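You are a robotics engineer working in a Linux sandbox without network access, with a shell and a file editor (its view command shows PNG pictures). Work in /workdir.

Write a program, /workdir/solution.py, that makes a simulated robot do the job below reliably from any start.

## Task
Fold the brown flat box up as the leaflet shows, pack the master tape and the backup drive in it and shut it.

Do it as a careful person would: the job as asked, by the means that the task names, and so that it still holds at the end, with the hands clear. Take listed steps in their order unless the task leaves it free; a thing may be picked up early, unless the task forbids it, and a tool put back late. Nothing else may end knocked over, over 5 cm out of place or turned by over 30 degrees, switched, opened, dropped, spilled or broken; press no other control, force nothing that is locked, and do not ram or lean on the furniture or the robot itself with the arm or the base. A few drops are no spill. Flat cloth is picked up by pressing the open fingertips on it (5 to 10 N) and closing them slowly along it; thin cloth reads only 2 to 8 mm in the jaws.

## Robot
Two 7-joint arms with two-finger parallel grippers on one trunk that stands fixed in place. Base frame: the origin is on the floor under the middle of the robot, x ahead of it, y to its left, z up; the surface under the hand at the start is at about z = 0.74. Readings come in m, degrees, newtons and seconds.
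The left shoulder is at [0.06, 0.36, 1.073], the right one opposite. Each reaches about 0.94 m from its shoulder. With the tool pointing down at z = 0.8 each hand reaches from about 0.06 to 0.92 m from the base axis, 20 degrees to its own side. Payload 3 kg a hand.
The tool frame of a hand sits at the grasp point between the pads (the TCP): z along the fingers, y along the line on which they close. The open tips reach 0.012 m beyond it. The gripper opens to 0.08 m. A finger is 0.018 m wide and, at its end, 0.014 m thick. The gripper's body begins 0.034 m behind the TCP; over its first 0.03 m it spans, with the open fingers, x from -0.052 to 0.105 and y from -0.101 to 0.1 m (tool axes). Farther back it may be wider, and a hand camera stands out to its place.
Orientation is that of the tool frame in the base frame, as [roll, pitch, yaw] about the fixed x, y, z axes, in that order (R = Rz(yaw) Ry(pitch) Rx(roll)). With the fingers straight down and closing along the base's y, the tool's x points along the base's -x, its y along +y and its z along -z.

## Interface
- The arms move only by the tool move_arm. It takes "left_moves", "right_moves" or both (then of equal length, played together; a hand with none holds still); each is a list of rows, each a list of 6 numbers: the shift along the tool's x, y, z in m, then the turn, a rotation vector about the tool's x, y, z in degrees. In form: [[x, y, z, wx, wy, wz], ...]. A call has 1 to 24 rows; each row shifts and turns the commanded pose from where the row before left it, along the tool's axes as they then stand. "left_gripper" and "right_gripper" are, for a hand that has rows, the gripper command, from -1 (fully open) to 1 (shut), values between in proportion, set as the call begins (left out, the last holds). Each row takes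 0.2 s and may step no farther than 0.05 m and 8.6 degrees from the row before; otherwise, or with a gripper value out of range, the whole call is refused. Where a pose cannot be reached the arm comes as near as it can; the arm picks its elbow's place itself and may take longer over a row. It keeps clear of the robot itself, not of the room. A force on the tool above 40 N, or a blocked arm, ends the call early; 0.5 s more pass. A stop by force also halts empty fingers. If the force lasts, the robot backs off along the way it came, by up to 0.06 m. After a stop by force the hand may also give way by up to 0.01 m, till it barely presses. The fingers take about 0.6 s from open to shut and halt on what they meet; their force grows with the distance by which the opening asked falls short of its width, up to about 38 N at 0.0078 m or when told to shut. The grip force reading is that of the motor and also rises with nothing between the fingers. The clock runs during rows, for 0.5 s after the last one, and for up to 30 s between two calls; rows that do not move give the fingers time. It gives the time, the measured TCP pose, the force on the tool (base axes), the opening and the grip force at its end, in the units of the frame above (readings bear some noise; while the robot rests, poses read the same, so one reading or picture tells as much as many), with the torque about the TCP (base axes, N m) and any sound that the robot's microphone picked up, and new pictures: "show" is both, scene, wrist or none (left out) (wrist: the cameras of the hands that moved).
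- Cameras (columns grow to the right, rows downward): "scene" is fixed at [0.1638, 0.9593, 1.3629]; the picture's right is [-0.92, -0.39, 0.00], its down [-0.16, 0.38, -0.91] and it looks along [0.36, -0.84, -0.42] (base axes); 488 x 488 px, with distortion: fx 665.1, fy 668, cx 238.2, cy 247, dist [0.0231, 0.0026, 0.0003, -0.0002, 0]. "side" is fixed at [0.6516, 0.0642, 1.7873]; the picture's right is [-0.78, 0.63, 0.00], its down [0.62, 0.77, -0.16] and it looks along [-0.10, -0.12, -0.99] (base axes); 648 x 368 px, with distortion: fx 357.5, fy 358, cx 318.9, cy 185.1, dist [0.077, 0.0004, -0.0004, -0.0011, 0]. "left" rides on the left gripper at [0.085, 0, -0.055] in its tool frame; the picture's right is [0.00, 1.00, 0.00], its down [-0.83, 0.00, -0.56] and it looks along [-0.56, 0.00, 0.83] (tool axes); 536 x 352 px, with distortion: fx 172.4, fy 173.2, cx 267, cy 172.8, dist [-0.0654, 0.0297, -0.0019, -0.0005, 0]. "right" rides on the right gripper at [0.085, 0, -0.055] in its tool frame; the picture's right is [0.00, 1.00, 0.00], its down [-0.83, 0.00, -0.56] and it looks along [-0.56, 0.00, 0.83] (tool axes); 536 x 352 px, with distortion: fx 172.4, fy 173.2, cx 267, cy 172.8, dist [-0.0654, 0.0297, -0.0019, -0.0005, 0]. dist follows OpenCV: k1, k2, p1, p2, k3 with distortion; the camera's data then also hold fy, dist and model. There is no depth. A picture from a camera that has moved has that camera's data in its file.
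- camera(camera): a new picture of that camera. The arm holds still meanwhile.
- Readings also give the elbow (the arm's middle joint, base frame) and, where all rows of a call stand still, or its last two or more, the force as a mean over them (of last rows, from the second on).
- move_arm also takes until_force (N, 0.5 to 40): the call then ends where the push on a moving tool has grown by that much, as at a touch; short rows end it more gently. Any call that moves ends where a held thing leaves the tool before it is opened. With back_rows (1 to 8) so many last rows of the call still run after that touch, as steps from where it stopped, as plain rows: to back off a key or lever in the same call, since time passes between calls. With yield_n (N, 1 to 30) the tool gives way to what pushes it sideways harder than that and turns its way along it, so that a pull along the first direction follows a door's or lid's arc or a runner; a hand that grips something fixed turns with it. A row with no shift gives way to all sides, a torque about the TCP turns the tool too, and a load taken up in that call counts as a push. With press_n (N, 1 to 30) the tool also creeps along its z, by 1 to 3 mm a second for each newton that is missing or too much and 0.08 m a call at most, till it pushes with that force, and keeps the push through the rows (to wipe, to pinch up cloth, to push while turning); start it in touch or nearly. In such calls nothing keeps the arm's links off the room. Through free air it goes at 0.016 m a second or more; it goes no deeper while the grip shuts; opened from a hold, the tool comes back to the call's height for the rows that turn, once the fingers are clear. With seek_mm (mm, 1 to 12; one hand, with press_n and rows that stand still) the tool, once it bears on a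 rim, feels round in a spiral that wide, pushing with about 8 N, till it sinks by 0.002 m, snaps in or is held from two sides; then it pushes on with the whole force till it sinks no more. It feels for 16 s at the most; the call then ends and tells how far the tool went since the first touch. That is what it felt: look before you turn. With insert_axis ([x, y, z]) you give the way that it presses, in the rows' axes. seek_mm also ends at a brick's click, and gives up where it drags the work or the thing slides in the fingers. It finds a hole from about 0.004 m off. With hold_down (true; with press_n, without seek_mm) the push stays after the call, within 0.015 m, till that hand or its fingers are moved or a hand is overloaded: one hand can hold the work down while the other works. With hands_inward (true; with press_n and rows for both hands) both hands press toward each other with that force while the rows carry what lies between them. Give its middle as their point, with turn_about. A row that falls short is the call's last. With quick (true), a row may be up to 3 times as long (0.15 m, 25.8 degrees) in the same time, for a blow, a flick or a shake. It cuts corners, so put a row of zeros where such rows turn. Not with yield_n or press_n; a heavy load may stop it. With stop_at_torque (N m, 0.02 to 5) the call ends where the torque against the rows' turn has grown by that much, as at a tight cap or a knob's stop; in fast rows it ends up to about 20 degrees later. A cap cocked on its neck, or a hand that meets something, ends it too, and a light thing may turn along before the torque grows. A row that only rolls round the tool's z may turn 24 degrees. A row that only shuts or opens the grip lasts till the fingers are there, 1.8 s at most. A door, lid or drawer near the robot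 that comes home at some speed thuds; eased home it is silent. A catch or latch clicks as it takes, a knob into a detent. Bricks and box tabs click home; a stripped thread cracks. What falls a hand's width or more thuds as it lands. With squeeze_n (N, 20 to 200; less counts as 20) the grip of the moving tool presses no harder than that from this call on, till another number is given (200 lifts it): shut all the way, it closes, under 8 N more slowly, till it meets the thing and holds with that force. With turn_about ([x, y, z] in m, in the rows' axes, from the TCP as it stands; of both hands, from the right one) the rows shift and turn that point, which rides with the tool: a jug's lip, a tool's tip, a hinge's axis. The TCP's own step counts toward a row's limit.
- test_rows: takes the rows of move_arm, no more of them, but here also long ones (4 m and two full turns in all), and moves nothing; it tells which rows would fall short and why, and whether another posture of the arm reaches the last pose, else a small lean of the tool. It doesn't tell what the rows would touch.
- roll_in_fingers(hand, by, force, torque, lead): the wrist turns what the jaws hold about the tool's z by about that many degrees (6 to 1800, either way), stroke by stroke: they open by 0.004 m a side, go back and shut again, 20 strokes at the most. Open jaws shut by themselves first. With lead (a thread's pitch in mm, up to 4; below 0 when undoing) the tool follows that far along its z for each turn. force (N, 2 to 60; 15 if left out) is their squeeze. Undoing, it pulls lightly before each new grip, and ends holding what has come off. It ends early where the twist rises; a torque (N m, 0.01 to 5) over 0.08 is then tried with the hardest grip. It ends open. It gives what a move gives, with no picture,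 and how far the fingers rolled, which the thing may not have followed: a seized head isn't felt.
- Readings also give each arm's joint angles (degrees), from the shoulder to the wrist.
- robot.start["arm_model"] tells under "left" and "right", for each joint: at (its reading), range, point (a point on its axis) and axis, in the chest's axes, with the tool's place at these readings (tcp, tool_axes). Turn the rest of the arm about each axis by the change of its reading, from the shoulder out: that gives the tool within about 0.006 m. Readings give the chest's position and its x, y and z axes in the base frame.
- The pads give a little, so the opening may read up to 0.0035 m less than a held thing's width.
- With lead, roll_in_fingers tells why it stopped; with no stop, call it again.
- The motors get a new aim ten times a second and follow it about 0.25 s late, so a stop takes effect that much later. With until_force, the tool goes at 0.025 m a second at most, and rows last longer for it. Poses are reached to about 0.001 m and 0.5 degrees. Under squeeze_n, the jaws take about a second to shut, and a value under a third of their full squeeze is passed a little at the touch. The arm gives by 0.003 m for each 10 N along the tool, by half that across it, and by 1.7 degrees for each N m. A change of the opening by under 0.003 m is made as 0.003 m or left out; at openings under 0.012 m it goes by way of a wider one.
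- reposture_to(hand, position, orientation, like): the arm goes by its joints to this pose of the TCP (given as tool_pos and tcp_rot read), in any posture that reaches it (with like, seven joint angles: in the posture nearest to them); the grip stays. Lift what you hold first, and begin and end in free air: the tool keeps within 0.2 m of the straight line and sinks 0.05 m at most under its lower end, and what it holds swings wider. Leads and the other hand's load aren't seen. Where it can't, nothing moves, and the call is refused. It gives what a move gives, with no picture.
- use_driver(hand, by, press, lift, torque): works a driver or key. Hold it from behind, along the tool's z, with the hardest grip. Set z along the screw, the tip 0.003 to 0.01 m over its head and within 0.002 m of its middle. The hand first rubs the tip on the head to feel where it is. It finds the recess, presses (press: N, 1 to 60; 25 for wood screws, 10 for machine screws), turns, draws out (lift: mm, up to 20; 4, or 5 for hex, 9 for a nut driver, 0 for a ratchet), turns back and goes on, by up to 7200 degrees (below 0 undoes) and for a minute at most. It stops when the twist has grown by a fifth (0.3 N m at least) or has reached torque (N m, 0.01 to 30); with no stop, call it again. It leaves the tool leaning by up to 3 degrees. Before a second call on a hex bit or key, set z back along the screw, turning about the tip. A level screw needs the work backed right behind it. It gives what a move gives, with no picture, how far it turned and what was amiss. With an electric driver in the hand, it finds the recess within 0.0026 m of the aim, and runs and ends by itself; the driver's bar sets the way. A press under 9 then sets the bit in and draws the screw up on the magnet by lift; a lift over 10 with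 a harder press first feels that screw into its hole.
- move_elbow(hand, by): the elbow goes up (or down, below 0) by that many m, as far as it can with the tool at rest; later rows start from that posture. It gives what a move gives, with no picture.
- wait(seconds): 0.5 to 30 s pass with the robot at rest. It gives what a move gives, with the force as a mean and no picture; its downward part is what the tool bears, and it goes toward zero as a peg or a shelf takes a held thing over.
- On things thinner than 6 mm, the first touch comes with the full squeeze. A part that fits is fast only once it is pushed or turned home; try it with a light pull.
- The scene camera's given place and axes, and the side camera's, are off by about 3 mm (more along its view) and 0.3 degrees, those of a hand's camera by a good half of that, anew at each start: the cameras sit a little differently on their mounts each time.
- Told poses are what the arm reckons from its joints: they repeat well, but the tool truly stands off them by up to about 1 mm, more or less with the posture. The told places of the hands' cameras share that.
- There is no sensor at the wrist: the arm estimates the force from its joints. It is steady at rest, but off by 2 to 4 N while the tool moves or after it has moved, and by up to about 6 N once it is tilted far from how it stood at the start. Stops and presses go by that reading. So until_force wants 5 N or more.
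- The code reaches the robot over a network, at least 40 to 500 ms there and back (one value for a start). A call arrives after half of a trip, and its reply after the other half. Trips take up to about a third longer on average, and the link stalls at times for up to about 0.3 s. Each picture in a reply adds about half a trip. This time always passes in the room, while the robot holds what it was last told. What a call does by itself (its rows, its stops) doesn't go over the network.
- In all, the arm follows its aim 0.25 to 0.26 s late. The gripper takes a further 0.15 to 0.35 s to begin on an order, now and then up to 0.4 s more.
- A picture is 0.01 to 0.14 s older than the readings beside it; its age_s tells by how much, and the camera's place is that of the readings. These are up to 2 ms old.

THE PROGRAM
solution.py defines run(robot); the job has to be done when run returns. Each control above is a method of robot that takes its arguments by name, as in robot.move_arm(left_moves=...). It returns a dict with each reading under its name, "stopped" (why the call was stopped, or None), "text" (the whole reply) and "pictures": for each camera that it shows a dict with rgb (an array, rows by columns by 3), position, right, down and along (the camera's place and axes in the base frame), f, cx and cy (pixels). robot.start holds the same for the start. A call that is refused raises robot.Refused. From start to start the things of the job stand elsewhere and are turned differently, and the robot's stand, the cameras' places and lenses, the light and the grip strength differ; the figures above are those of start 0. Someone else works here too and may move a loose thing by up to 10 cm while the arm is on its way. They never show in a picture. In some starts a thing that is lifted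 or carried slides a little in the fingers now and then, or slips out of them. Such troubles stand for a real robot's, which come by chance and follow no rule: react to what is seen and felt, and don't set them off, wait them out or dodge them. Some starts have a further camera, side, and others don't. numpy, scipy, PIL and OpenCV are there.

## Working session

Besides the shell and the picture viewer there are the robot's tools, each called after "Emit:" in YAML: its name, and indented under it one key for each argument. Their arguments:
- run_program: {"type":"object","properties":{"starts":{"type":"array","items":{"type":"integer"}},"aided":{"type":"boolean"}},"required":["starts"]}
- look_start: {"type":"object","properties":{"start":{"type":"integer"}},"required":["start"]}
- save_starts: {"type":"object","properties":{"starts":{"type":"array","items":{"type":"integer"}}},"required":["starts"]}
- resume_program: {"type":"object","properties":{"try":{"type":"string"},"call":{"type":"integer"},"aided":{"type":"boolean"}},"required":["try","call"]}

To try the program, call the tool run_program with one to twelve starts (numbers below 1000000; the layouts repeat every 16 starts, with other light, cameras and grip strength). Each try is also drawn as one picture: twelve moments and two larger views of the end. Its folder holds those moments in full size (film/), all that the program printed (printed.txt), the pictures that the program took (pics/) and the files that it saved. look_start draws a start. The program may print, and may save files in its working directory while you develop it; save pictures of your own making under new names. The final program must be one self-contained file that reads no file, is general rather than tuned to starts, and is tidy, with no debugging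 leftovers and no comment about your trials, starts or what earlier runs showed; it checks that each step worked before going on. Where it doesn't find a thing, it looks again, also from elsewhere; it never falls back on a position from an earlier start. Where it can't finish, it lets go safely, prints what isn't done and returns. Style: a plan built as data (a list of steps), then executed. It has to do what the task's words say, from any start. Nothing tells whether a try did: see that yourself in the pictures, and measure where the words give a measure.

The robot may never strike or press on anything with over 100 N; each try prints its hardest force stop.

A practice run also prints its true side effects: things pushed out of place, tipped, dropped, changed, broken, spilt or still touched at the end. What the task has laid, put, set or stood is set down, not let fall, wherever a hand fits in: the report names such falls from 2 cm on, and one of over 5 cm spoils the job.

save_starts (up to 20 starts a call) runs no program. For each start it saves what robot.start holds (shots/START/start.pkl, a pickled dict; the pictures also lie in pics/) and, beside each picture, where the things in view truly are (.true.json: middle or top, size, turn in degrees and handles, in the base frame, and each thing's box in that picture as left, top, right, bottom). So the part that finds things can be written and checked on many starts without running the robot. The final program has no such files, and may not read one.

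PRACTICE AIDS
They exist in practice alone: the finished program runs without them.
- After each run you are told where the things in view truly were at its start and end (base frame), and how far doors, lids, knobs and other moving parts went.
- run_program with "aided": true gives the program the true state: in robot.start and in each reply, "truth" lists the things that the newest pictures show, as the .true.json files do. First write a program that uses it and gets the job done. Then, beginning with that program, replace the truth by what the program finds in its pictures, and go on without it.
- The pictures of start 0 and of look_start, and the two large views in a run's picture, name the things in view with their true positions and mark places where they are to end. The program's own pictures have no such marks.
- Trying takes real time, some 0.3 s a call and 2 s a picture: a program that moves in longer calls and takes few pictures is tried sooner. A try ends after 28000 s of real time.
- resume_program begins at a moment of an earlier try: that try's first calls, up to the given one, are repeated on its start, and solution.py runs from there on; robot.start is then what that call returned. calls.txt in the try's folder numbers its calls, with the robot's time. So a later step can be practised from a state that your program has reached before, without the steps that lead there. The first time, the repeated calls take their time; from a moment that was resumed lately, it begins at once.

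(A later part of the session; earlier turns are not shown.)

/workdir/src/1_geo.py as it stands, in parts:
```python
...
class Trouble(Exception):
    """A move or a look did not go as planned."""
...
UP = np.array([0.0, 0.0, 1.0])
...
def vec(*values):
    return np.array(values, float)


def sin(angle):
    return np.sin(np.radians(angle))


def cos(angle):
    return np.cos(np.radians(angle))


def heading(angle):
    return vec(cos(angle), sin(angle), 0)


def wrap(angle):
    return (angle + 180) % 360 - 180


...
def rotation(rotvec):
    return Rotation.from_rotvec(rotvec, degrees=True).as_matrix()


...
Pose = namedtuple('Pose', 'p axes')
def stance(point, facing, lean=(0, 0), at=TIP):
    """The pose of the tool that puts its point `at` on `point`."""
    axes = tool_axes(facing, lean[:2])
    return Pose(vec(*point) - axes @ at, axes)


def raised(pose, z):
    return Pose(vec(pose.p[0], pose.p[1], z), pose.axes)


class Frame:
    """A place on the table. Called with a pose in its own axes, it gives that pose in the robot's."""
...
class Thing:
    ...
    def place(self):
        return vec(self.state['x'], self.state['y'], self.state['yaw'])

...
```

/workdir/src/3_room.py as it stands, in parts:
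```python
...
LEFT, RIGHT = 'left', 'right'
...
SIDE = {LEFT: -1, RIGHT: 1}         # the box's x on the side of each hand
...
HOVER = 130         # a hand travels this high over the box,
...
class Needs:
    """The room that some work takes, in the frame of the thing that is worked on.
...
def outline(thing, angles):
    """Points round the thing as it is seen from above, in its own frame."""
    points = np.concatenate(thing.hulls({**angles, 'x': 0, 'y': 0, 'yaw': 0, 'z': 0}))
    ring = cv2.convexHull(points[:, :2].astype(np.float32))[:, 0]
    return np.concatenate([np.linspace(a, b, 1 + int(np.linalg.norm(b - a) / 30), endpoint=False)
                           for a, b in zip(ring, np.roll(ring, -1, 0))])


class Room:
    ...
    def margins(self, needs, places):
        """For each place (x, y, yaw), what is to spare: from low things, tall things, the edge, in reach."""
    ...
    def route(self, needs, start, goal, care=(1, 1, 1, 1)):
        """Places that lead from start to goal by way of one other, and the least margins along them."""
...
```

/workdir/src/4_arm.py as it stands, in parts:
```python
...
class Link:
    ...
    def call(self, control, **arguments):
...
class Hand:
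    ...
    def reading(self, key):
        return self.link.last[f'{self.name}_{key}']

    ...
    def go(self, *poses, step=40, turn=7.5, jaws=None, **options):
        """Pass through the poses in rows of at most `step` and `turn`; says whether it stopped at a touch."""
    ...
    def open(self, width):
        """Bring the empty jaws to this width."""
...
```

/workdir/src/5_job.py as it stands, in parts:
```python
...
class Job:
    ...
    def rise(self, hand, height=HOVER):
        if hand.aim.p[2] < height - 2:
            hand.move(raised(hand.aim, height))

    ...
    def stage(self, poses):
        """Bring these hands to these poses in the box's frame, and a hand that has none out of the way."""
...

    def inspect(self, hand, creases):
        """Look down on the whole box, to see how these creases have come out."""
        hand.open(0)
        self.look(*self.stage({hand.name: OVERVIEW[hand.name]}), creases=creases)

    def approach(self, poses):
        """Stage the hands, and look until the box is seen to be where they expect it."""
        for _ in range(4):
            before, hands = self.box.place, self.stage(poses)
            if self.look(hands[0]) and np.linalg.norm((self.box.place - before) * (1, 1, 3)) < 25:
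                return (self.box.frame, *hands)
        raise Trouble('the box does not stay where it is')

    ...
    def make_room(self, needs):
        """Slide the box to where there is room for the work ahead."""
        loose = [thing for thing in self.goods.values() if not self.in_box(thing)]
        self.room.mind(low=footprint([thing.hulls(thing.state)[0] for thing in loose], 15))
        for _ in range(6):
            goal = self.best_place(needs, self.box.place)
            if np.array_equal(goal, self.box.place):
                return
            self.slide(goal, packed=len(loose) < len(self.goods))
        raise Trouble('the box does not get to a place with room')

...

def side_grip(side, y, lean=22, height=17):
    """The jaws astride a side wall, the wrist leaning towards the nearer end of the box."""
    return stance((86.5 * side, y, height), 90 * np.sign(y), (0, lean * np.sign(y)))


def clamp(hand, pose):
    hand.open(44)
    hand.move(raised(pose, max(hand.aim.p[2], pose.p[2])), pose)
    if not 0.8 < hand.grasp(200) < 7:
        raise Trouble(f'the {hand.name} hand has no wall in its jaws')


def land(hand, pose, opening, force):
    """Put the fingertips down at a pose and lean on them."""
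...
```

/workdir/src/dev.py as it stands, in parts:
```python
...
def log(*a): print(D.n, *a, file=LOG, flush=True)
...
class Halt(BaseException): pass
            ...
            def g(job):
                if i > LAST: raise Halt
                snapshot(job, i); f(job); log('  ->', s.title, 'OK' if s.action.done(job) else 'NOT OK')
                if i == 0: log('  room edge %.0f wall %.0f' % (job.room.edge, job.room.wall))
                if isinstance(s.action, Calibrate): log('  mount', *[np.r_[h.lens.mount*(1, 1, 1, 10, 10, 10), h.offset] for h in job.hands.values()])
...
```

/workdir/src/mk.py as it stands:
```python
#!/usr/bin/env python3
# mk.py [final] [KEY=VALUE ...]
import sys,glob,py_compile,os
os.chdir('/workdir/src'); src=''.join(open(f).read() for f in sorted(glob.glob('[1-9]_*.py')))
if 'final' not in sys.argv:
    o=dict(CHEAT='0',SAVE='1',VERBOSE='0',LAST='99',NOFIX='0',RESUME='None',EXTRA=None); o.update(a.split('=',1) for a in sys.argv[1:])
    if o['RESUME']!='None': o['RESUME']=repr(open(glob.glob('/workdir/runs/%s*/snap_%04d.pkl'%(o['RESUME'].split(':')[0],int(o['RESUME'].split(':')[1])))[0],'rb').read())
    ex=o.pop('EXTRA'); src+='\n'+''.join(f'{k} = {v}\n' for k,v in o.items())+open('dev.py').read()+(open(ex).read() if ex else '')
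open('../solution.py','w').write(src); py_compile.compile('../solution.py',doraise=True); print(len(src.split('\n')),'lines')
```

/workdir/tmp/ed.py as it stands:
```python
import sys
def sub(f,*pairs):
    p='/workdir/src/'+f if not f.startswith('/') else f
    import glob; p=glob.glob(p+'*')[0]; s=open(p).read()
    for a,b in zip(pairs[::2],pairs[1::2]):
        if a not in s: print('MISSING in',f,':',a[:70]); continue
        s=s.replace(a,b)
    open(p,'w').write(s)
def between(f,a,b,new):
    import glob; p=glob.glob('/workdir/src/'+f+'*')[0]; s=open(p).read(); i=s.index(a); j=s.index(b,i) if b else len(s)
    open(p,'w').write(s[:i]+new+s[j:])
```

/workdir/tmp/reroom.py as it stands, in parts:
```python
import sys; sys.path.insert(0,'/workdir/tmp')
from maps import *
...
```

Emit:
resume_program:
  try: "088_start7"
  call: 290
  aided: true

```text
start 7: the program ran to its end; ended at 833 s after 193 calls; force stops 0; side effects: none; picture: runs/091_start7/film.png
truly, at the start (base frame, m): brown flat box middle [0.533, -0.047, 0.741], turned -93.0 degrees; master tape middle [0.555, 0.146, 0.748], turned -15.0 degrees; brown flat box inside top [0.535, -0.047, 0.743], turned -93.0 degrees; backup drive middle [0.78, 0.147, 0.749], turned -132.0 degrees; brown flat box right back ear middle [0.624, -0.16, 0.741], turned to 0.0 degrees (shut 90.0, open 0.0); brown flat box right lid wing middle [0.721, -0.156, 0.741], turned to 0.0 degrees (shut 90.0, open 0.0); brown flat box right side middle [0.527, -0.155, 0.741], turned to 0.0 degrees (shut 90.0, open 0.0); brown flat box back wall middle [0.631, -0.052, 0.741], turned to -0.0 degrees (shut 90.0, open 0.0); brown flat box lid middle [0.724, -0.058, 0.741], turned to 0.0 degrees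 (shut 90.0, open 0.0); purple strip knob middle [0.508, 0.328, 0.749], turned -110.0 degrees; brown strip knob middle [0.568, 0.276, 0.749], turned -80.0 degrees; brown flat box right front ear middle [0.426, -0.149, 0.741], turned to -0.0 degrees (shut 90.0, open 0.0); orange fader cap middle [0.568, 0.328, 0.748], turned -105.0 degrees; brown strip knob middle [0.508, 0.38, 0.749], turned -125.0 degrees; brown flat box lid flap middle [0.812, -0.063, 0.741], turned to 0.0 degrees (shut 90.0, open 0.0); red key cap middle [0.568, 0.38, 0.747], turned -78.0 degrees
truly, at the end (base frame, m): brown flat box middle [0.491, -0.039, 0.741], turned -60.0 degrees; master tape middle [0.49, 0.231, 0.748], turned 90.0 degrees; brown flat box inside top [0.493, -0.038, 0.743], turned -60.0 degrees; backup drive middle [0.779, 0.238, 0.749], turned -90.0 degrees; brown flat box left back ear middle [0.526, 0.054, 0.763], turned to 81.3 degrees (shut 90.0, open 0.0); brown flat box right back ear middle [0.589, -0.055, 0.763], turned to 82.2 degrees (shut 90.0, open 0.0); brown flat box back wall middle [0.576, 0.01, 0.742], turned to 0.0 degrees (shut 90.0, open 0.0); brown flat box wall top middle [0.428, -0.076, 0.785], turned to 81.0 degrees (shut 90.0, open 0.0); brown flat box left side middle [0.448, 0.036, 0.763], turned to 89.1 degrees (shut 90.0, open 0.0); brown flat box right side middle [0.535, -0.114, 0.763], turned to 89.1 degrees (shut 90.0, open 0.0); brown flat box inner wall middle [0.431, -0.074, 0.764], turned to 97.9 degrees (shut 90.0, open 0.0); brown flat box front wall middle [0.425, -0.078, 0.763], turned to 89.4 degrees (shut 90.0, open 0.0); brown flat box left front ear middle [0.398, -0.024, 0.763], turned to 89.5 degrees (shut 90.0, open 0.0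); brown flat box right front ear middle [0.458, -0.128, 0.763], turned to 89.5 degrees (shut 90.0, open 0.0); brown flat box lid middle [0.657, 0.057, 0.742], turned to -0.0 degrees (shut 90.0, open 0.0); brown flat box left lid wing middle [0.619, 0.128, 0.758], turned to 95.3 degrees (shut 90.0, open 0.0)
truly, parts that move: brown flat box right back ear turns from 90 (shut) to 0 (open) degrees: 0 at the start, 0 to 82.5 on the way, 82.2 at the end; brown flat box right lid wing turns from 90 (shut) to 0 (open) degrees: 0 at the start, -0.1 to 172 on the way, 94.9 at the end; brown flat box right side turns from 90 (shut) to 0 (open) degrees: 0 at the start, 0 to 89.3 on the way, 89.1 at the end; brown flat box back wall turns from 90 (shut) to 0 (open) degrees: -0 at the start, -0.1 to 0.3 on the way, 0 at the end; brown flat box lid turns from 90 (shut) to 0 (open) degrees: 0 at the start, -0.2 to 0.1 on the way, -0 at the end; brown flat box right front ear turns from 90 (shut) to 0 (open) degrees: -0 at the start, -0 to 90 on the way, 89.5 at the end; brown flat box lid flap turns from 90 (shut) to 0 (open) degrees: 0 at the start, 0 to 0.3 on the way, 0.3 at the end; brown flat box left back ear turns from 90 (shut) to 0 (open) degrees: 81.5 at the start, 81.3 to 81.5 on the way, 81.3 at the end
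  the box does not get to a place with room
```

```bash
cd /workdir; ./L
```

```text
== runs/091_start7
290 ## lock the inner wall in its slots [512s]
296 see box 1 [578 -34 -90] q0.68 err [-2.4 0.3 1.2] FW 57/38 
311 STOP in row 4 (right hand): the held thing left the tool; the commanded pose is now the measured one
329 SND heard: click, click
337 see box 1 [576 -35 -90] q0.91 err [-1.5 1 -0.3] FW 91/89 
337 -> lock the inner wall in its slots OK
337 ## fold up the left wing [588s]
337 place [576.5 -35 -90.3] [59 16 99 -14.7] -> [490 -80 -55] [43.8 99 99 57.1] [23 20 48 26 26]
342 see box 1 [578 -34 -91] q0.81 err [-0.2 1.5 -0.7] 
353 see box 1 [502 -62 -75] q0.85 err [-0.8 2 -0.5] WT 88/81 
360 see box 1 [502 -62 -75] q0.87 err [-1 1.6 -0.7] WT 88/81 
384 see box 1 [507 -64 -75] q0.91 err [0.4 0.3 -0.1] LS 97/89 LW 96/95 WT 90/81 
384 -> fold up the left wing OK
384 ## fold up the right wing [676s]
384 place [507.4 -63.7 -75.1] [61 -51 99 61.2] -> [490 -40 -55] [19 62.6 99 22.9] [17 27 26 26 5]
386 see box 1 [508 -63 -75] q0.81 err [1.3 0.9 -0.1] LS 97/89 WT 90/81 
395 see box 1 [495 -42 -66] q0.82 err [1.4 2.3 -0 ] LS 97/89 WT 90/81 
399 see box 1 [494 -42 -66] q0.88 err [0.4 2.2 0 ] LS 97/89 WT 90/81 
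423 see box 1 [493 -41 -66] q0.88 err [-1 1.5 0.3] RW 94/95 WT 90/81 IW 89/98 
423 -> fold up the right wing OK
423 ## fold up the flap [744s]
423 place [493 -41.5 -65.7] [1 45 99 -13.9] -> [490 -40 -55] [17 85 99 40.7] [27 26 26 5]
427 see box 1 [494 -41 -66] q0.80 err [-0.1 2.2 -0.1] WT 90/81 IW 89/98 
435 see box 1 [492 -36 -63] q0.82 err [-0.6 2.8 0.1] WT 90/81 IW 89/98 
435 place [492.4 -36.2 -62.9] [-13.4 53 99 0.8] -> [490 -40 -55] [17 85 99 40.7] [27 26 26 5]
437 see box 1 [493 -36 -63] q0.79 err [-0.2 2.8 0.1] WT 90/81 IW 89/98 
445 see box 1 [492 -36 -63] q0.83 err [-0.6 2.1 -0.5] WT 90/81 IW 89/98 
445 place [492.4 -35.9 -62.5] [-13.4 57 99 2.6] -> [490 -40 -55] [17 85 99 40.7] [27 26 26 5]
447 see box 1 [493 -36 -63] q0.79 err [0.4 2.2 -0.5] WT 90/81 IW 89/98 
455 see box 1 [491 -37 -61] q0.81 err [-0.7 2.4 -0.3] WT 90/81 IW 89/98 
455 place [491.3 -36.6 -61.3] [-7 61 99 9.2] -> [490 -40 -55] [17 85 99 40.7] [27 26 26 5]
456 see box 1 [491 -36 -61] q0.81 err [-0.8 2.8 -0.4] WT 90/81 IW 89/98 
464 see box 1 [492 -37 -61] q0.81 err [-1 3.1 -0.2] WT 90/81 IW 89/98 
464 place [492 -36.9 -61.2] [-7 61 99 9.2] -> [490 -40 -55] [17 85 99 40.7] [27 26 26 5]
466 see box 1 [492 -37 -61] q0.80 err [-0.7 3.1 -0 ] WT 90/81 IW 89/98 
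474 see box 1 [491 -37 -61] q0.81 err [-0.9 2.9 -0.7] WT 90/81 IW 89/98 
474 place [491.1 -37.1 -60.7] [-7 65 99 12.3] -> [490 -40 -55] [17 85 99 40.7] [27 26 26 5]
475 see box 1 [491 -37 -61] q0.80 err [-0.7 3 -0.7] WT 90/81 IW 89/98 
483 see box 1 [491 -36 -60] q0.81 err [-0.2 2.6 -0 ] WT 90/81 IW 89/98 
483 ## the box does not get to a place with room [833s]
483 halt
483 real 621s
```

```bash
cd /workdir/src; cat > /tmp/e.py <<'EOF'
import sys; sys.path.insert(0,'/workdir/tmp')
from ed import *
between('5_','            self.slide(goal, packed','def side_grip','''            self.slide(goal)
        raise Trouble('the box does not get to a place with room')

    def slide(self, goal):
        """Move the box: by a side wall, or by two fingertips pressed on its base while it has none."""
        state = self.box.state
        way, _ = self.room.route(Needs((), outline(self.box, state), [(0, 30)]), self.box.place, goal)
        walled = min(state['left side'], state['right side']) > 45
        if not walled:
            grips = [(name, stance((0, 40, 3), facing)) for facing in (-90, 90) for name in self.hands]
        elif state['front wall'] < 80:
            grips = [(name, side_grip(side, 42)) for name, side in SIDE.items()]
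        else:
            grips = [(name, side_grip(side, -38, 30, 25)) for name, side in SIDE.items()]
        name, grip = max(grips, key=lambda g: min(self.room.margins(Needs([g]), way).min(), 30) - g[1].axes[1, 0])
        frame, hand = self.approach({name: raised(grip, HOVER)})
        if np.linalg.norm(self.box.place[:2] - way[0, :2]) > 60:
            return
        if walled:
            clamp(hand, frame(grip))
            hand.go(*[Frame(*place)(grip) for place in way], step=15, turn=4)
            hand.open(44)
        else:
            land(hand, frame(grip), 80, 13)
            poses = [raised(Frame(*place)(grip), hand.aim.p[2]) for place in circling(self.box.place, way)]
            hand.go(*poses, step=25, turn=6, press_n=13)
        self.box.state.update(zip(('x', 'y', 'yaw'), way[-1]))
        self.rise(hand)
        self.inspect(hand)


def circling(start, way):
    """The way with small circles laid over it, since the blank only turns with the fingers while it glides."""
    way = np.r_[[start], way]
    turned = np.r_[0, np.cumsum(abs(np.diff(way[:, 2])))]
    if turned[-1] < 6:
        return way[1:]
    progress = turned + np.linspace(0, 12, len(way))
    steps = np.arange(0, progress[-1], 3.5)
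    places = np.array([np.interp(steps, progress, column) for column in way.T]).T
    return np.r_[places + [15 * heading(16 * step) for step in steps], way[-1:]]


''')
sub('5_',"def inspect(self, hand, creases):","def inspect(self, hand, creases=None):")
EOF
python3 /tmp/e.py; ./mk.py LAST=4 NOFIX=1
```

```text
1625 lines
```

Emit:
run_program:
  starts: [9]
  aided: true

```text
start 9: the program ran to its end; ended at 75 s after 34 calls; force stops 0; side effects: none; picture: runs/092_start9/film.png
truly, at the start (base frame, m): brown flat box middle [0.508, -0.149, 0.741], turned 153.0 degrees; master tape middle [0.33, 0.054, 0.748], turned -43.0 degrees; brown flat box inside top [0.507, -0.15, 0.743], turned 153.0 degrees; backup drive middle [0.626, 0.068, 0.749], turned 83.0 degrees; brown flat box left back ear middle [0.56, -0.285, 0.741], turned to 0.0 degrees (shut 90.0, open 0.0); green strip knob middle [0.528, 0.23, 0.749], turned -45.0 degrees; white strip knob middle [0.528, 0.178, 0.749], turned -65.0 degrees; brown flat box back wall middle [0.463, -0.237, 0.741], turned to -0.0 degrees (shut 90.0, open 0.0); brown flat box left lid wing middle [0.507, -0.367, 0.741], turned to 0.0 degrees (shut 90.0, open 0.0); yellow key cap middle [0.528, 0.126, 0.747], turned -78.0 degrees; brown flat box left side middle [0.604, -0.198, 0.741], turned to 0.0 degrees (shut 90.0, open 0.0); red key cap middle [0.468, 0.23, 0.747], turned -78.0 degrees; orange fader cap middle [0.468, 0.178, 0.748], turned -105.0 degrees; brown flat box lid middle [0.421, -0.319, 0.741], turned to 0.0 degrees (shut 90.0, open 0.0); brown strip knob middle [0.468, 0.126, 0.749], turned -80.0 degrees; brown strip knob middle [0.408, 0.23, 0.749], turned -125.0 degrees
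truly, at the end (base frame, m): brown flat box middle [0.508, -0.149, 0.741], turned 153.0 degrees; master tape middle [0.33, 0.17, 0.748], turned 0.0 degrees; brown flat box inside top [0.507, -0.15, 0.743], turned 153.0 degrees; backup drive middle [0.647, 0.13, 0.749], turned 81.0 degrees; brown flat box inner wall middle [0.575, -0.017, 0.741], turned to 0.0 degrees (shut 90.0, open 0.0); yellow key cap middle [0.528, 0.126, 0.747], turned -78.0 degrees; brown flat box wall top middle [0.564, -0.039, 0.741], turned to -0.0 degrees (shut 90.0, open 0.0); white strip knob middle [0.528, 0.178, 0.749], turned -65.0 degrees; brown flat box front wall middle [0.553, -0.061, 0.741], turned to -0.0 degrees (shut 90.0, open 0.0); brown strip knob middle [0.468, 0.126, 0.749], turned -80.0 degrees; brown flat box left front ear middle [0.65, -0.109, 0.741], turned to -0.0 degrees (shut 90.0, open 0.0); brown flat box right front ear middle [0.457, -0.011, 0.741], turned to -0.0 degrees (shut 90.0, open 0.0); green strip knob middle [0.528, 0.23, 0.749], turned -45.0 degrees; orange fader cap middle [0.468, 0.178, 0.748], turned -105.0 degrees; red key cap middle [0.468, 0.23, 0.747], turned -78.0 degrees; purple strip knob middle [0.408, 0.178, 0.749], turned -110.0 degrees
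truly, parts that move: brown flat box left back ear turns from 90 (shut) to 0 (open) degrees: 0 at the start, 0 to 0 on the way, 0 at the end; brown flat box back wall turns from 90 (shut) to 0 (open) degrees: -0 at the start, -0 to -0 on the way, -0 at the end; brown flat box left lid wing turns from 90 (shut) to 0 (open) degrees: 0 at the start, 0 to 0 on the way, 0 at the end; brown flat box left side turns from 90 (shut) to 0 (open) degrees: 0 at the start, 0 to 0 on the way, 0 at the end; brown flat box lid turns from 90 (shut) to 0 (open) degrees: 0 at the start, 0 to 0 on the way, 0 at the end; brown flat box right back ear turns from 90 (shut) to 0 (open) degrees: 0 at the start, 0 to 0 on the way, 0 at the end; brown flat box lid flap turns from 90 (shut) to 0 (open) degrees: 0 at the start, 0 to 0 on the way, 0 at the end; brown flat box right lid wing turns from 90 (shut) to 0 (open) degrees: 0 at the start, 0 to 0 on the way, 0 at the end
  the backup drive is not in the jaws
```

```bash
cd /workdir; ./L
```

```text
== runs/092_start9
0 ## look over the table [0s]
10 see box 4 [507 -149 153] q0.78 err [-0.5 -0.3 0 ] 
10 see master 4 [329 53 -42] q0.83 err [-1.4 -1.5 1 ] 
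10 see backup 4 [625 68 -99] q0.89 err [-1.3 -0.4 -1.6] 
10 -> look over the table OK
10 room edge 260 wall -864
10 ## choose where to fold [21s]
10 place [507.5 -149.3 153 ] [69.4 67.7 99 -36 ] -> [510 -130 -90] [27 23 99 99] [23 23 23 23 20]
10 -> choose where to fold OK
10 ## move the master tape out of the way [21s]
14 see master 1 [330 54 -43] q0.94 err [0.3 0.2 0 ] 
25 see master 1 [330 170 -0] q0.94 err [0.5 -0.4 -0.1] 
25 -> move the master tape out of the way OK
25 ## move the backup drive out of the way [58s]
29 see backup 1 [626 70 -98] q0.98 err [0.5 2 -0.5] 
34 ## the backup drive is not in the jaws [75s]
34 halt
34 real 95s
```

```bash
cd /workdir/src; ./mk.py LAST=6
```

```text
1625 lines
```

Emit:
run_program:
  starts: [9,1]
  aided: true

```text
start 9: the program ran to its end; ended at 301 s after 135 calls; force stops 4, the hardest at 40 N; side effects: none; picture: runs/093_start9/film.png
truly, at the start (base frame, m): brown flat box middle [0.508, -0.149, 0.741], turned 153.0 degrees; master tape middle [0.33, 0.054, 0.748], turned -43.0 degrees; brown flat box inside top [0.507, -0.15, 0.743], turned 153.0 degrees; backup drive middle [0.626, 0.068, 0.749], turned 83.0 degrees; brown flat box left back ear middle [0.56, -0.285, 0.741], turned to 0.0 degrees (shut 90.0, open 0.0); green strip knob middle [0.528, 0.23, 0.749], turned -45.0 degrees; white strip knob middle [0.528, 0.178, 0.749], turned -65.0 degrees; brown flat box back wall middle [0.463, -0.237, 0.741], turned to -0.0 degrees (shut 90.0, open 0.0); brown flat box left lid wing middle [0.507, -0.367, 0.741], turned to 0.0 degrees (shut 90.0, open 0.0); yellow key cap middle [0.528, 0.126, 0.747], turned -78.0 degrees; brown flat box left side middle [0.604, -0.198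, 0.741], turned to 0.0 degrees (shut 90.0, open 0.0); red key cap middle [0.468, 0.23, 0.747], turned -78.0 degrees; orange fader cap middle [0.468, 0.178, 0.748], turned -105.0 degrees; brown flat box lid middle [0.421, -0.319, 0.741], turned to 0.0 degrees (shut 90.0, open 0.0); brown strip knob middle [0.468, 0.126, 0.749], turned -80.0 degrees; brown strip knob middle [0.408, 0.23, 0.749], turned -125.0 degrees
truly, at the end (base frame, m): brown flat box middle [0.454, -0.127, 0.741], turned 175.0 degrees; master tape middle [0.731, 0.15, 0.748], turned 30.0 degrees; brown flat box inside top [0.454, -0.129, 0.743], turned 175.0 degrees; backup drive middle [0.32, 0.159, 0.749], turned 90.0 degrees; brown flat box lid middle [0.437, -0.318, 0.742], turned to -0.0 degrees (shut 90.0, open 0.0); brown flat box left lid wing middle [0.535, -0.329, 0.742], turned to 0.0 degrees (shut 90.0, open 0.0); brown flat box lid flap middle [0.43, -0.406, 0.741], turned to 0.0 degrees (shut 90.0, open 0.0); red key cap middle [0.468, 0.23, 0.747], turned -78.0 degrees; green strip knob middle [0.528, 0.23, 0.749], turned -45.0 degrees; brown strip knob middle [0.408, 0.23, 0.749], turned -125.0 degrees; channel strip plinth middle [0.463, 0.49, 0.782], turned -90.0 degrees; brown flat box back wall middle [0.445, -0.225, 0.742], turned to 0.0 degrees (shut 90.0, open 0.0); channel strip hood middle [0.583, 0.49, 0.765], turned -90.0 degrees; brown flat box left back ear middle [0.553, -0.234, 0.742], turned to 0.4 degrees (shut 90.0, open 0.0); brown flat box right lid wing middle [0.339, -0.312, 0.742], turned to 0.0 degrees (shut 90.0, open 0.0); orange fader cap middle [0.468, 0.178, 0.748], turned -105.0 degrees
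truly, parts that move: brown flat box left back ear turns from 90 (shut) to 0 (open) degrees: 0 at the start, 0 to 0.4 on the way, 0.4 at the end; brown flat box back wall turns from 90 (shut) to 0 (open) degrees: -0 at the start, -0 to 0.1 on the way, 0 at the end; brown flat box left lid wing turns from 90 (shut) to 0 (open) degrees: 0 at the start, 0 to 0 on the way, 0 at the end; brown flat box left side turns from 90 (shut) to 0 (open) degrees: 0 at the start, 0 to 0.4 on the way, 0.4 at the end; brown flat box lid turns from 90 (shut) to 0 (open) degrees: 0 at the start, -0.1 to 0 on the way, -0 at the end; brown flat box right back ear turns from 90 (shut) to 0 (open) degrees: 0 at the start, 0 to 0.6 on the way, 0.6 at the end; brown flat box lid flap turns from 90 (shut) to 0 (open) degrees: 0 at the start, 0 to 0 on the way, 0 at the end; brown flat box right lid wing turns from 90 (shut) to 0 (open) degrees: 0 at the start, 0 to 0 on the way, 0 at the end
  a finger came down on something beside the master tape
  the left hand stopped in row 7 (left hand): the force on the tool passed its l
  the left hand stopped in row 16 (left hand): the force on the tool passed its 
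  the left hand stopped in row 6 (left hand): the force on the tool passed its l
  the left hand stopped in row 3 (left hand): the force on the tool passed its l
not done: feel the table with the right hand

start 1: the program ran to its end; ended at 110 s after 67 calls; force stops 0; side effects: none; picture: runs/093_start1/film.png
truly, at the start (base frame, m): brown flat box middle [0.517, -0.051, 0.741], turned -124.0 degrees; master tape middle [0.708, 0.113, 0.748], turned 129.0 degrees; brown flat box inside top [0.519, -0.052, 0.743], turned -124.0 degrees; backup drive middle [0.48, 0.165, 0.749], turned -7.0 degrees; brown flat box right lid wing middle [0.622, -0.241, 0.741], turned to 0.0 degrees (shut 90.0, open 0.0); brown flat box right back ear middle [0.537, -0.195, 0.741], turned to 0.0 degrees (shut 90.0, open 0.0); brown flat box lid middle [0.675, -0.159, 0.741], turned to 0.0 degrees (shut 90.0, open 0.0); brown flat box back wall middle [0.598, -0.106, 0.741], turned to -0.0 degrees (shut 90.0, open 0.0); brown flat box right side middle [0.456, -0.14, 0.741], turned to 0.0 degrees (shut 90.0, open 0.0); brown flat box lid flap middle [0.748, -0.208, 0.741], turned to 0.0 degrees (shut 90.0, open 0.0); green strip knob middle [0.528, 0.33, 0.749], turned -45.0 degrees; white strip knob middle [0.528, 0.278, 0.749], turned -65.0 degrees; red key cap middle [0.468, 0.33, 0.747], turned -78.0 degrees; yellow key cap middle [0.528, 0.226, 0.747], turned -78.0 degrees; orange fader cap middle [0.468, 0.278, 0.748], turned -105.0 degrees; brown flat box left lid wing middle [0.733, -0.079, 0.741], turned to 0.0 degrees (shut 90.0, open 0.0)
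truly, at the end (base frame, m): brown flat box middle [0.517, -0.051, 0.741], turned -124.0 degrees; master tape middle [0.7, 0.228, 0.748], turned 89.0 degrees; brown flat box inside top [0.519, -0.052, 0.743], turned -124.0 degrees; backup drive middle [0.36, -0.343, 0.749], turned 90.0 degrees; brown flat box right side middle [0.456, -0.14, 0.741], turned to 0.0 degrees (shut 90.0, open 0.0); brown flat box right back ear middle [0.537, -0.195, 0.741], turned to 0.0 degrees (shut 90.0, open 0.0); brown flat box right front ear middle [0.373, -0.084, 0.741], turned to -0.0 degrees (shut 90.0, open 0.0); brown flat box right lid wing middle [0.622, -0.241, 0.741], turned to 0.0 degrees (shut 90.0, open 0.0); brown flat box back wall middle [0.598, -0.106, 0.741], turned to -0.0 degrees (shut 90.0, open 0.0); brown flat box front wall middle [0.436, 0.004, 0.741], turned to -0.0 degrees (shut 90.0, open 0.0); brown flat box wall top middle [0.415, 0.018, 0.741], turned to -0.0 degrees (shut 90.0, open 0.0); leaflet middle [0.69, -0.522, 0.873], turned -102.0 degrees; brown flat box lid middle [0.675, -0.159, 0.741], turned to 0.0 degrees (shut 90.0, open 0.0); brown flat box inner wall middle [0.395, 0.032, 0.741], turned to 0.0 degrees (shut 90.0, open 0.0); brown flat box lid flap middle [0.748, -0.208, 0.741], turned to 0.0 degrees (shut 90.0, open 0.0); brown flat box left side middle [0.578, 0.038, 0.741], turned to 0.0 degrees (shut 90.0, open 0.0)
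truly, parts that move: brown flat box right lid wing turns from 90 (shut) to 0 (open) degrees: 0 at the start, 0 to 0 on the way, 0 at the end; brown flat box right back ear turns from 90 (shut) to 0 (open) degrees: 0 at the start, 0 to 0 on the way, 0 at the end; brown flat box lid turns from 90 (shut) to 0 (open) degrees: 0 at the start, 0 to 0 on the way, 0 at the end; brown flat box back wall turns from 90 (shut) to 0 (open) degrees: -0 at the start, -0 to -0 on the way, -0 at the end; brown flat box right side turns from 90 (shut) to 0 (open) degrees: 0 at the start, 0 to 0 on the way, 0 at the end; brown flat box lid flap turns from 90 (shut) to 0 (open) degrees: 0 at the start, 0 to 0 on the way, 0 at the end; brown flat box left lid wing turns from 90 (shut) to 0 (open) degrees: 0 at the start, 0 to 0 on the way, 0 at the end; brown flat box left back ear turns from 90 (shut) to 0 (open) degrees: 0 at the start, 0 to 0 on the way, 0 at the end
  the left hand fell short
  the left hand fell short
  the left hand fell short
  the left hand fell short
  the left hand fell short
not done: feel the table with the right hand
```

```bash
cd /workdir; R=09[34] ./L | grep -v -e '->.*OK'
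```

```text
== runs/093_start1
0 ## look over the table [0s]
10 see box 4 [516 -51 -124] q0.73 err [-1.3 -0.2 -0.1] 
10 see master 4 [707 114 -49] q0.79 err [-1.4 0.6 2.3] 
10 see backup 4 [479 167 -6] q0.84 err [-1.5 1.9 0.6] 
10 room edge 260 wall -768
10 ## choose where to fold [19s]
10 place [515.7 -51.2 -124.1] [-4.2 -8.2 99 81.7] -> [510 -50 -90] [27.8 23.8 99 99 ] [24 24 24 24 24]
10 ## move the master tape out of the way [19s]
14 see master 1 [706 114 -50] q0.79 err [-2.3 0.6 0.9] 
26 see master 1 [699 229 -91] q0.85 err [-0.5 1.4 0 ] 
26 ## move the backup drive out of the way [53s]
30 see backup 1 [482 165 -8] q0.86 err [2.2 -0.2 -0.6] 
40 TXT left hand out of reach, approached as far as the arm can: row 2 (row 2: the arm would meet the other arm; short by 0.023 m and 0.0 degrees)
40 ## the left hand fell short [79s]
42 TXT left hand out of reach, approached as far as the arm can: row 1 (row 1: the arm would meet the other arm; short by 0.01 m and 0.0 degrees)
43 TXT left hand out of reach, approached as far as the arm can: row 1 (row 1: the arm would meet the other arm; short by 0.039 m and 0.0 degrees)
44 TXT left hand out of reach, approached as far as the arm can: row 1 (row 1: the arm would meet the other arm; short by 0.039 m and 0.0 degrees)
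44 ## feel the table with the right hand [85s]
44 place [515.7 -51.2 -124.1] [-4.2 -8.2 99 81.7] -> [510 -50 -90] [27.8 23.8 99 99 ] [24 24]
45 TXT left hand out of reach, approached as far as the arm can: row 1 (row 1: the arm would meet the other arm; short by 0.039 m and 0.0 degrees)
45 ## the left hand fell short [87s]
47 TXT left hand out of reach, approached as far as the arm can: row 1 (row 1: the arm would meet the other arm; short by 0.01 m and 0.0 degrees)
48 TXT left hand out of reach, approached as far as the arm can: row 1 (row 1: the arm would meet the other arm; short by 0.039 m and 0.0 degrees)
49 TXT left hand out of reach, approached as far as the arm can: row 1 (row 1: the arm would meet the other arm; short by 0.039 m and 0.0 degrees)
49 ## feel the table with the right hand [91s]
49 place [515.7 -51.2 -124.1] [-4.2 -8.2 99 81.7] -> [510 -50 -90] [27.8 23.8 99 99 ] [24 24]
50 TXT left hand out of reach, approached as far as the arm can: row 1 (row 1: the arm would meet the other arm; short by 0.039 m and 0.0 degrees)
50 ## the left hand fell short [93s]
52 TXT left hand out of reach, approached as far as the arm can: row 1 (row 1: the arm would meet the other arm; short by 0.01 m and 0.0 degrees)
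53 TXT left hand out of reach, approached as far as the arm can: row 1 (row 1: the arm would meet the other arm; short by 0.039 m and 0.0 degrees)
54 TXT left hand out of reach, approached as far as the arm can: row 1 (row 1: the arm would meet the other arm; short by 0.039 m and 0.0 degrees)
54 ## feel the table with the right hand [96s]
54 place [515.7 -51.2 -124.1] [-4.2 -8.2 99 81.7] -> [510 -50 -90] [27.8 23.8 99 99 ] [24 24]
55 TXT left hand out of reach, approached as far as the arm can: row 1 (row 1: the arm would meet the other arm; short by 0.039 m and 0.0 degrees)
55 ## the left hand fell short [98s]
57 TXT left hand out of reach, approached as far as the arm can: row 1 (row 1: the arm would meet the other arm; short by 0.01 m and 0.0 degrees)
58 TXT left hand out of reach, approached as far as the arm can: row 1 (row 1: the arm would meet the other arm; short by 0.039 m and 0.0 degrees)
59 TXT left hand out of reach, approached as far as the arm can: row 1 (row 1: the arm would meet the other arm; short by 0.039 m and 0.0 degrees)
59 ## feel the table with the right hand [102s]
59 place [515.7 -51.2 -124.1] [-4.2 -8.2 99 81.7] -> [510 -50 -90] [27.8 23.8 99 99 ] [24 24]
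60 TXT left hand out of reach, approached as far as the arm can: row 1 (row 1: the arm would meet the other arm; short by 0.039 m and 0.0 degrees)
60 ## the left hand fell short [103s]
62 TXT left hand out of reach, approached as far as the arm can: row 1 (row 1: the arm would meet the other arm; short by 0.01 m and 0.0 degrees)
63 TXT left hand out of reach, approached as far as the arm can: row 1 (row 1: the arm would meet the other arm; short by 0.039 m and 0.0 degrees)
64 TXT left hand out of reach, approached as far as the arm can: row 1 (row 1: the arm would meet the other arm; short by 0.039 m and 0.0 degrees)
66 TXT left hand out of reach, approached as far as the arm can: row 1 (row 1: the arm would meet the other arm; short by 0.01 m and 0.0 degrees)
67 TXT left hand out of reach, approached as far as the arm can: row 1 (row 1: the arm would meet the other arm; short by 0.039 m and 0.0 degrees)
67 ## not done: feel the table with the right hand [109s]
67 real 151s
== runs/093_start9
0 ## look over the table [0s]
10 see box 4 [507 -149 153] q0.78 err [-0.6 -0.4 -0 ] 
10 see master 4 [329 53 -42] q0.83 err [-1.4 -1.5 1 ] 
10 see backup 4 [625 67 -99] q0.89 err [-1.5 -0.6 -1.6] 
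10 room edge 260 wall -864
10 ## choose where to fold [21s]
10 place [507.4 -149.4 153 ] [69.4 67.7 99 -36 ] -> [510 -130 -90] [27 23 99 99] [23 23 23 23 20]
10 ## move the master tape out of the way [21s]
14 see master 1 [330 54 -43] q0.94 err [0.3 0.1 -0.1] 
17 ## a finger came down on something beside the master tape [43s]
25 see box 2 [506 -150 153] q0.83 err [-2.2 -1.1 0.1] 
25 ## move the master tape out of the way [59s]
29 see master 1 [404 83 -45] q0.91 err [1.6 0.5 0.6] 
33 see master 1 [402 83 -46] q0.91 err [-0.5 0 0.3] 
45 see master 1 [731 150 30] q0.97 err [-0.2 0.3 -0.1] 
45 ## move the backup drive out of the way [105s]
49 see backup 1 [626 70 -97] q0.98 err [0.5 1.9 -0.5] 
61 see backup 1 [320 160 -90] q0.97 err [-0 0.7 -0 ] 
61 ## feel the table with the right hand [137s]
61 place [505.8 -150.1 153.1] [70.2 67.7 99 -36.3] -> [510 -150 -90] [27 23 99 99] [23 23]
66 see box 1 [507 -152 153] q0.67 err [-1.3 -2.6 0.1] 
72 STOP in row 7 (left hand): the force on the tool passed its limit at 40 N (the readings are from after the stop); the commanded pose is now the mea
72 ## the left hand stopped in row 7 (left hand): the force on the tool passed its limit at 40 [157s]
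80 see box 2 [483 -152 158] q0.81 err [-1.6 -0.5 -0.3] 
80 ## feel the table with the right hand [174s]
80 place [483.4 -152.5 157.7] [74.9 70.9 99 -45.4] -> [480 -150 -90] [59 55 99 99] [55 47]
84 see box 1 [485 -155 157] q0.65 err [0 -2.9 -0.7] 
89 STOP in row 16 (left hand): the force on the tool passed its limit at 40 N (the readings are from after the stop); the commanded pose is now the me
89 ## the left hand stopped in row 16 (left hand): the force on the tool passed its limit at 4 [197s]
98 see box 2 [454 -131 171] q0.81 err [-2 -0.8 0.5] 
98 ## feel the table with the right hand [215s]
98 place [454 -130.8 171.5] [54.2 58.9 99 -47 ] -> [450 -130 -90] [79 75 99 99] [75 75]
102 see box 1 [455 -134 172] q0.66 err [-0.8 -3.5 0.5] 
107 STOP in row 6 (left hand): the force on the tool passed its limit at 40 N (the readings are from after the stop); the commanded pose is now the mea
107 ## the left hand stopped in row 6 (left hand): the force on the tool passed its limit at 40 [236s]
115 see box 2 [446 -127 175] q0.80 err [-1.9 -1.2 0.2] 
115 ## feel the table with the right hand [253s]
115 place [446.1 -127.2 175.2] [42.1 53.3 99 -39.6] -> [450 -130 -90] [79 75 99 99] [75 75]
119 see box 1 [448 -130 175] q0.64 err [-0.2 -4 0.1] 
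125 STOP in row 3 (left hand): the force on the tool passed its limit at 40 N (the readings are from after the stop); the commanded pose is now the mea
125 ## the left hand stopped in row 3 (left hand): the force on the tool passed its limit at 40 [275s]
133 see box 2 [452 -128 175] q0.80 err [-1.9 -0.8 0.1] 
135 ## not done: feel the table with the right hand [301s]
135 real 403s
```

```bash
cd /workdir/src; cat > x.py <<'EOF'
def exp(job,plan):
    L,R=job.hands[LEFT],job.hands[RIGHT]
    def truth():
        R.link.call('camera',camera='scene'); T=D.truth['box']; return vec(T['x'],T['y'],T['yaw'])
    def trial(tag,grip,force,way,**kw):
        p=truth(); job.box.state.update(zip(('x','y','yaw'),p)); frame,hand=job.box.frame,R
        job.stage({RIGHT:raised(grip,HOVER)}); land(hand,frame(grip),80,force)
        g=frame(grip).p; 
        def at(dx,dy,da): return Pose(vec(g[0]+dx,g[1]+dy,hand.aim.p[2]),rotation(UP*da)@frame(grip).axes)
        try: hand.go(*[at(*w) for w in way],**kw)
        except Trouble as e: pass
        f=hand.reading('force'); job.rise(hand,60); q=truth(); job.box.state.update(zip(('x','y','yaw'),q))
        log(tag,'cmd',way[-1],'got',(job.box.frame(grip).p-g)[:2],wrap(q[2]-p[2]),'F',f)
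    base=stance((0,40,3),90)
    trial('pure13',base,13,[(0,0,20)],turn=7)
    trial('pure25',base,25,[(0,0,-20)],turn=7)
    circ=[(15*cos(16*a),15*sin(16*a),a) for a in np.arange(0,22,3.5)]+[(0,0,22)]
    trial('circ13',base,13,circ,step=25)
    trial('zig13',base,13,[(-40,0,-7),(40,0,-21),(0,0,-28)],step=40)
    trial('backwall',stance((0,98,3),90),13,[(0,0,20)],turn=7)
    trial('side',stance((-108,0,3),180),13,[(0,0,20)],turn=7)
    trial('ear+side',stance((108,-60,3),0),13,[(0,0,20)],turn=7)
    raise Halt
execute=exp
EOF
./mk.py RESUME=093_start9:61 NOFIX=1 EXTRA=x.py
```

```text
Traceback (most recent call last):
  File "/workdir/src/./mk.py", line 7, in <module>
    if o['RESUME']!='None': o['RESUME']=repr(open(glob.glob('/workdir/runs/%s*/snap_%04d.pkl'%(o['RESUME'].split(':')[0],int(o['RESUME'].split(':')[1])))[0],'rb').read())
                                                  ~~~~~~~~~~~~~~~~~~~~~~~~~~~~~~~~~~~~~~~~~~~~~~~~~~~~~~~~~~~~~~~~~~~~~~~~~~~~~~~~~~~~~~~~~~~~~~~~~~~~~~~^^^
IndexError: list index out of range
```

Emit:
resume_program:
  try: "093_start9"
  call: 61
  aided: true

```text
start 9: the program ran to its end; ended at 333 s after 85 calls; force stops 4, the hardest at 40 N; side effects: none; picture: runs/094_start9/film.png
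truly, at the start (base frame, m): brown flat box middle [0.508, -0.149, 0.741], turned 153.0 degrees; master tape middle [0.33, 0.054, 0.748], turned -43.0 degrees; brown flat box inside top [0.507, -0.15, 0.743], turned 153.0 degrees; backup drive middle [0.626, 0.068, 0.749], turned 83.0 degrees; brown flat box left back ear middle [0.56, -0.285, 0.741], turned to 0.0 degrees (shut 90.0, open 0.0); green strip knob middle [0.528, 0.23, 0.749], turned -45.0 degrees; white strip knob middle [0.528, 0.178, 0.749], turned -65.0 degrees; brown flat box back wall middle [0.463, -0.237, 0.741], turned to -0.0 degrees (shut 90.0, open 0.0); brown flat box left lid wing middle [0.507, -0.367, 0.741], turned to 0.0 degrees (shut 90.0, open 0.0); yellow key cap middle [0.528, 0.126, 0.747], turned -78.0 degrees; brown flat box left side middle [0.604, -0.198, 0.741], turned to 0.0 degrees (shut 90.0, open 0.0); red key cap middle [0.468, 0.23, 0.747], turned -78.0 degrees; orange fader cap middle [0.468, 0.178, 0.748], turned -105.0 degrees; brown flat box lid middle [0.421, -0.319, 0.741], turned to 0.0 degrees (shut 90.0, open 0.0); brown strip knob middle [0.468, 0.126, 0.749], turned -80.0 degrees; brown strip knob middle [0.408, 0.23, 0.749], turned -125.0 degrees
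truly, at the end (base frame, m): brown flat box middle [0.449, -0.112, 0.742], turned -141.0 degrees; master tape middle [0.731, 0.15, 0.748], turned 30.0 degrees; brown flat box inside top [0.45, -0.113, 0.743], turned -141.0 degrees; backup drive middle [0.32, 0.159, 0.749], turned 90.0 degrees; brown flat box right lid wing middle [0.493, -0.325, 0.742], turned to 0.1 degrees (shut 90.0, open 0.0); red key cap middle [0.468, 0.23, 0.747], turned -78.0 degrees; green strip knob middle [0.528, 0.23, 0.749], turned -45.0 degrees; brown flat box right back ear middle [0.426, -0.256, 0.742], turned to 0.4 degrees (shut 90.0, open 0.0); channel strip plinth middle [0.463, 0.49, 0.782], turned -90.0 degrees; brown strip knob middle [0.408, 0.23, 0.749], turned -125.0 degrees; brown flat box lid middle [0.568, -0.262, 0.742], turned to -0.0 degrees (shut 90.0, open 0.0); channel strip hood middle [0.583, 0.49, 0.765], turned -90.0 degrees; brown flat box lid flap middle [0.624, -0.331, 0.741], turned to 0.0 degrees (shut 90.0, open 0.0); orange fader cap middle [0.468, 0.178, 0.748], turned -105.0 degrees; white strip knob middle [0.528, 0.178, 0.749], turned -65.0 degrees; brown flat box back wall middle [0.511, -0.189, 0.742], turned to -0.0 degrees (shut 90.0, open 0.0)
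truly, parts that move: brown flat box left back ear turns from 90 (shut) to 0 (open) degrees: 0 at the start, 0 to 0.6 on the way, 0.6 at the end; brown flat box back wall turns from 90 (shut) to 0 (open) degrees: -0 at the start, -0 to 0.1 on the way, -0 at the end; brown flat box left lid wing turns from 90 (shut) to 0 (open) degrees: 0 at the start, 0 to 0.1 on the way, 0.1 at the end; brown flat box left side turns from 90 (shut) to 0 (open) degrees: 0 at the start, 0 to 0.7 on the way, 0.7 at the end; brown flat box lid turns from 90 (shut) to 0 (open) degrees: 0 at the start, 0 to 0 on the way, -0 at the end; brown flat box right back ear turns from 90 (shut) to 0 (open) degrees: 0 at the start, 0 to 0.4 on the way, 0.4 at the end; brown flat box lid flap turns from 90 (shut) to 0 (open) degrees: 0 at the start, 0 to 0 on the way, 0 at the end; brown flat box right lid wing turns from 90 (shut) to 0 (open) degrees: 0 at the start, 0 to 0.1 on the way, 0.1 at the end
  the left hand stopped in row 21 (left hand): the force on the tool passed its 
  the left hand stopped in row 19 (left hand): the force on the tool passed its 
  the left hand stopped in row 8 (left hand): the force on the tool passed its l
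  the left hand stopped in row 21 (left hand): the force on the tool passed its 
not done: feel the table with the right hand
```

```bash
cd /workdir; ./L
```

```text
== runs/094_start9
0 ## look over the table [137s]
10 see box 4 [507 -149 153] q0.78 err [-0.7 -0.2 0 ] 
10 see master 4 [730 152 -150] q0.79 err [-0.7 1.8 -0.4] 
10 see backup 4 [317 159 -90] q0.92 err [-2.7 0.1 -0.2] 
10 -> look over the table OK
10 room edge 260 wall -864
10 ## choose where to fold [154s]
10 place [507.3 -149.2 153 ] [69.4 69.3 99 -36 ] -> [510 -130 -90] [27 23 99 99] [23 23 23 23 20]
10 -> choose where to fold OK
10 ## feel the table with the right hand [154s]
10 place [507.3 -149.2 153 ] [69.4 69.3 99 -36 ] -> [510 -150 -90] [27 23 99 99] [23 23]
14 see box 1 [507 -151 153] q0.66 err [-0.9 -2.4 -0.1] 
20 STOP in row 21 (left hand): the force on the tool passed its limit at 40 N (the readings are from after the stop); the commanded pose is now the me
20 ## the left hand stopped in row 21 (left hand): the force on the tool passed its limit at 4 [184s]
28 see box 2 [469 -133 174] q0.81 err [-2.6 -0.3 -0 ] 
28 ## feel the table with the right hand [200s]
28 place [469.4 -133.3 174 ] [38.2 34.2 99 -42.1] -> [470 -130 -90] [67 63 99 99] [63 63]
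32 see box 1 [471 -136 174] q0.66 err [-0.8 -3.1 -0 ] 
38 STOP in row 19 (left hand): the force on the tool passed its limit at 40 N (the readings are from after the stop); the commanded pose is now the me
38 ## the left hand stopped in row 19 (left hand): the force on the tool passed its limit at 4 [225s]
46 see box 2 [440 -96 -169] q0.77 err [-1.6 -0.3 -0.2] 
46 ## feel the table with the right hand [242s]
46 place [440.4 -96.3 190.8] [22.2 40.6 99 -8.3] -> [440 -100 -90] [55 63 99 99] [55 55]
50 see box 1 [444 -99 -169] q0.66 err [1.6 -3 -0.3] 
56 STOP in row 8 (left hand): the force on the tool passed its limit at 40 N (the readings are from after the stop); the commanded pose is now the mea
56 ## the left hand stopped in row 8 (left hand): the force on the tool passed its limit at 40 [264s]
65 see box 2 [440 -106 -163] q0.77 err [-2 -0.9 0.2] 
65 ## feel the table with the right hand [282s]
65 place [440 -105.9 197.2] [27 26.2 99 4.3] -> [440 -110 -90] [63 63 99 99] [63 63]
69 see box 1 [444 -109 -163] q0.64 err [1.5 -3.6 0.2] 
75 STOP in row 21 (left hand): the force on the tool passed its limit at 40 N (the readings are from after the stop); the commanded pose is now the me
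75 ## the left hand stopped in row 21 (left hand): the force on the tool passed its limit at 4 [307s]
83 see box 2 [446 -113 -141] q0.76 err [-2.5 -0.9 -0.5] 
85 ## not done: feel the table with the right hand [333s]
85 real 423s
```

```bash
cd /workdir/src; sed -i "s#^os.chdir('/workdir/src'); #os.chdir('/workdir/src'); open('../solution.py','w').write('raise SystemError(\"build failed\")'); #" mk.py; ls ../runs/093_start9/snap*; sed -i 's/^    L,R=job.hands\[LEFT\],job.hands\[RIGHT\]$/    L,R=job.hands[LEFT],job.hands[RIGHT]; L.aim=L.pose; R.aim=R.pose/' x.py; ./mk.py RESUME=093_start9:45 NOFIX=1 EXTRA=x.py
```

```text
../runs/093_start9/snap_0000.pkl
../runs/093_start9/snap_0010.pkl
../runs/093_start9/snap_0025.pkl
../runs/093_start9/snap_0045.pkl
../runs/093_start9/snap_0133.pkl
1649 lines
```

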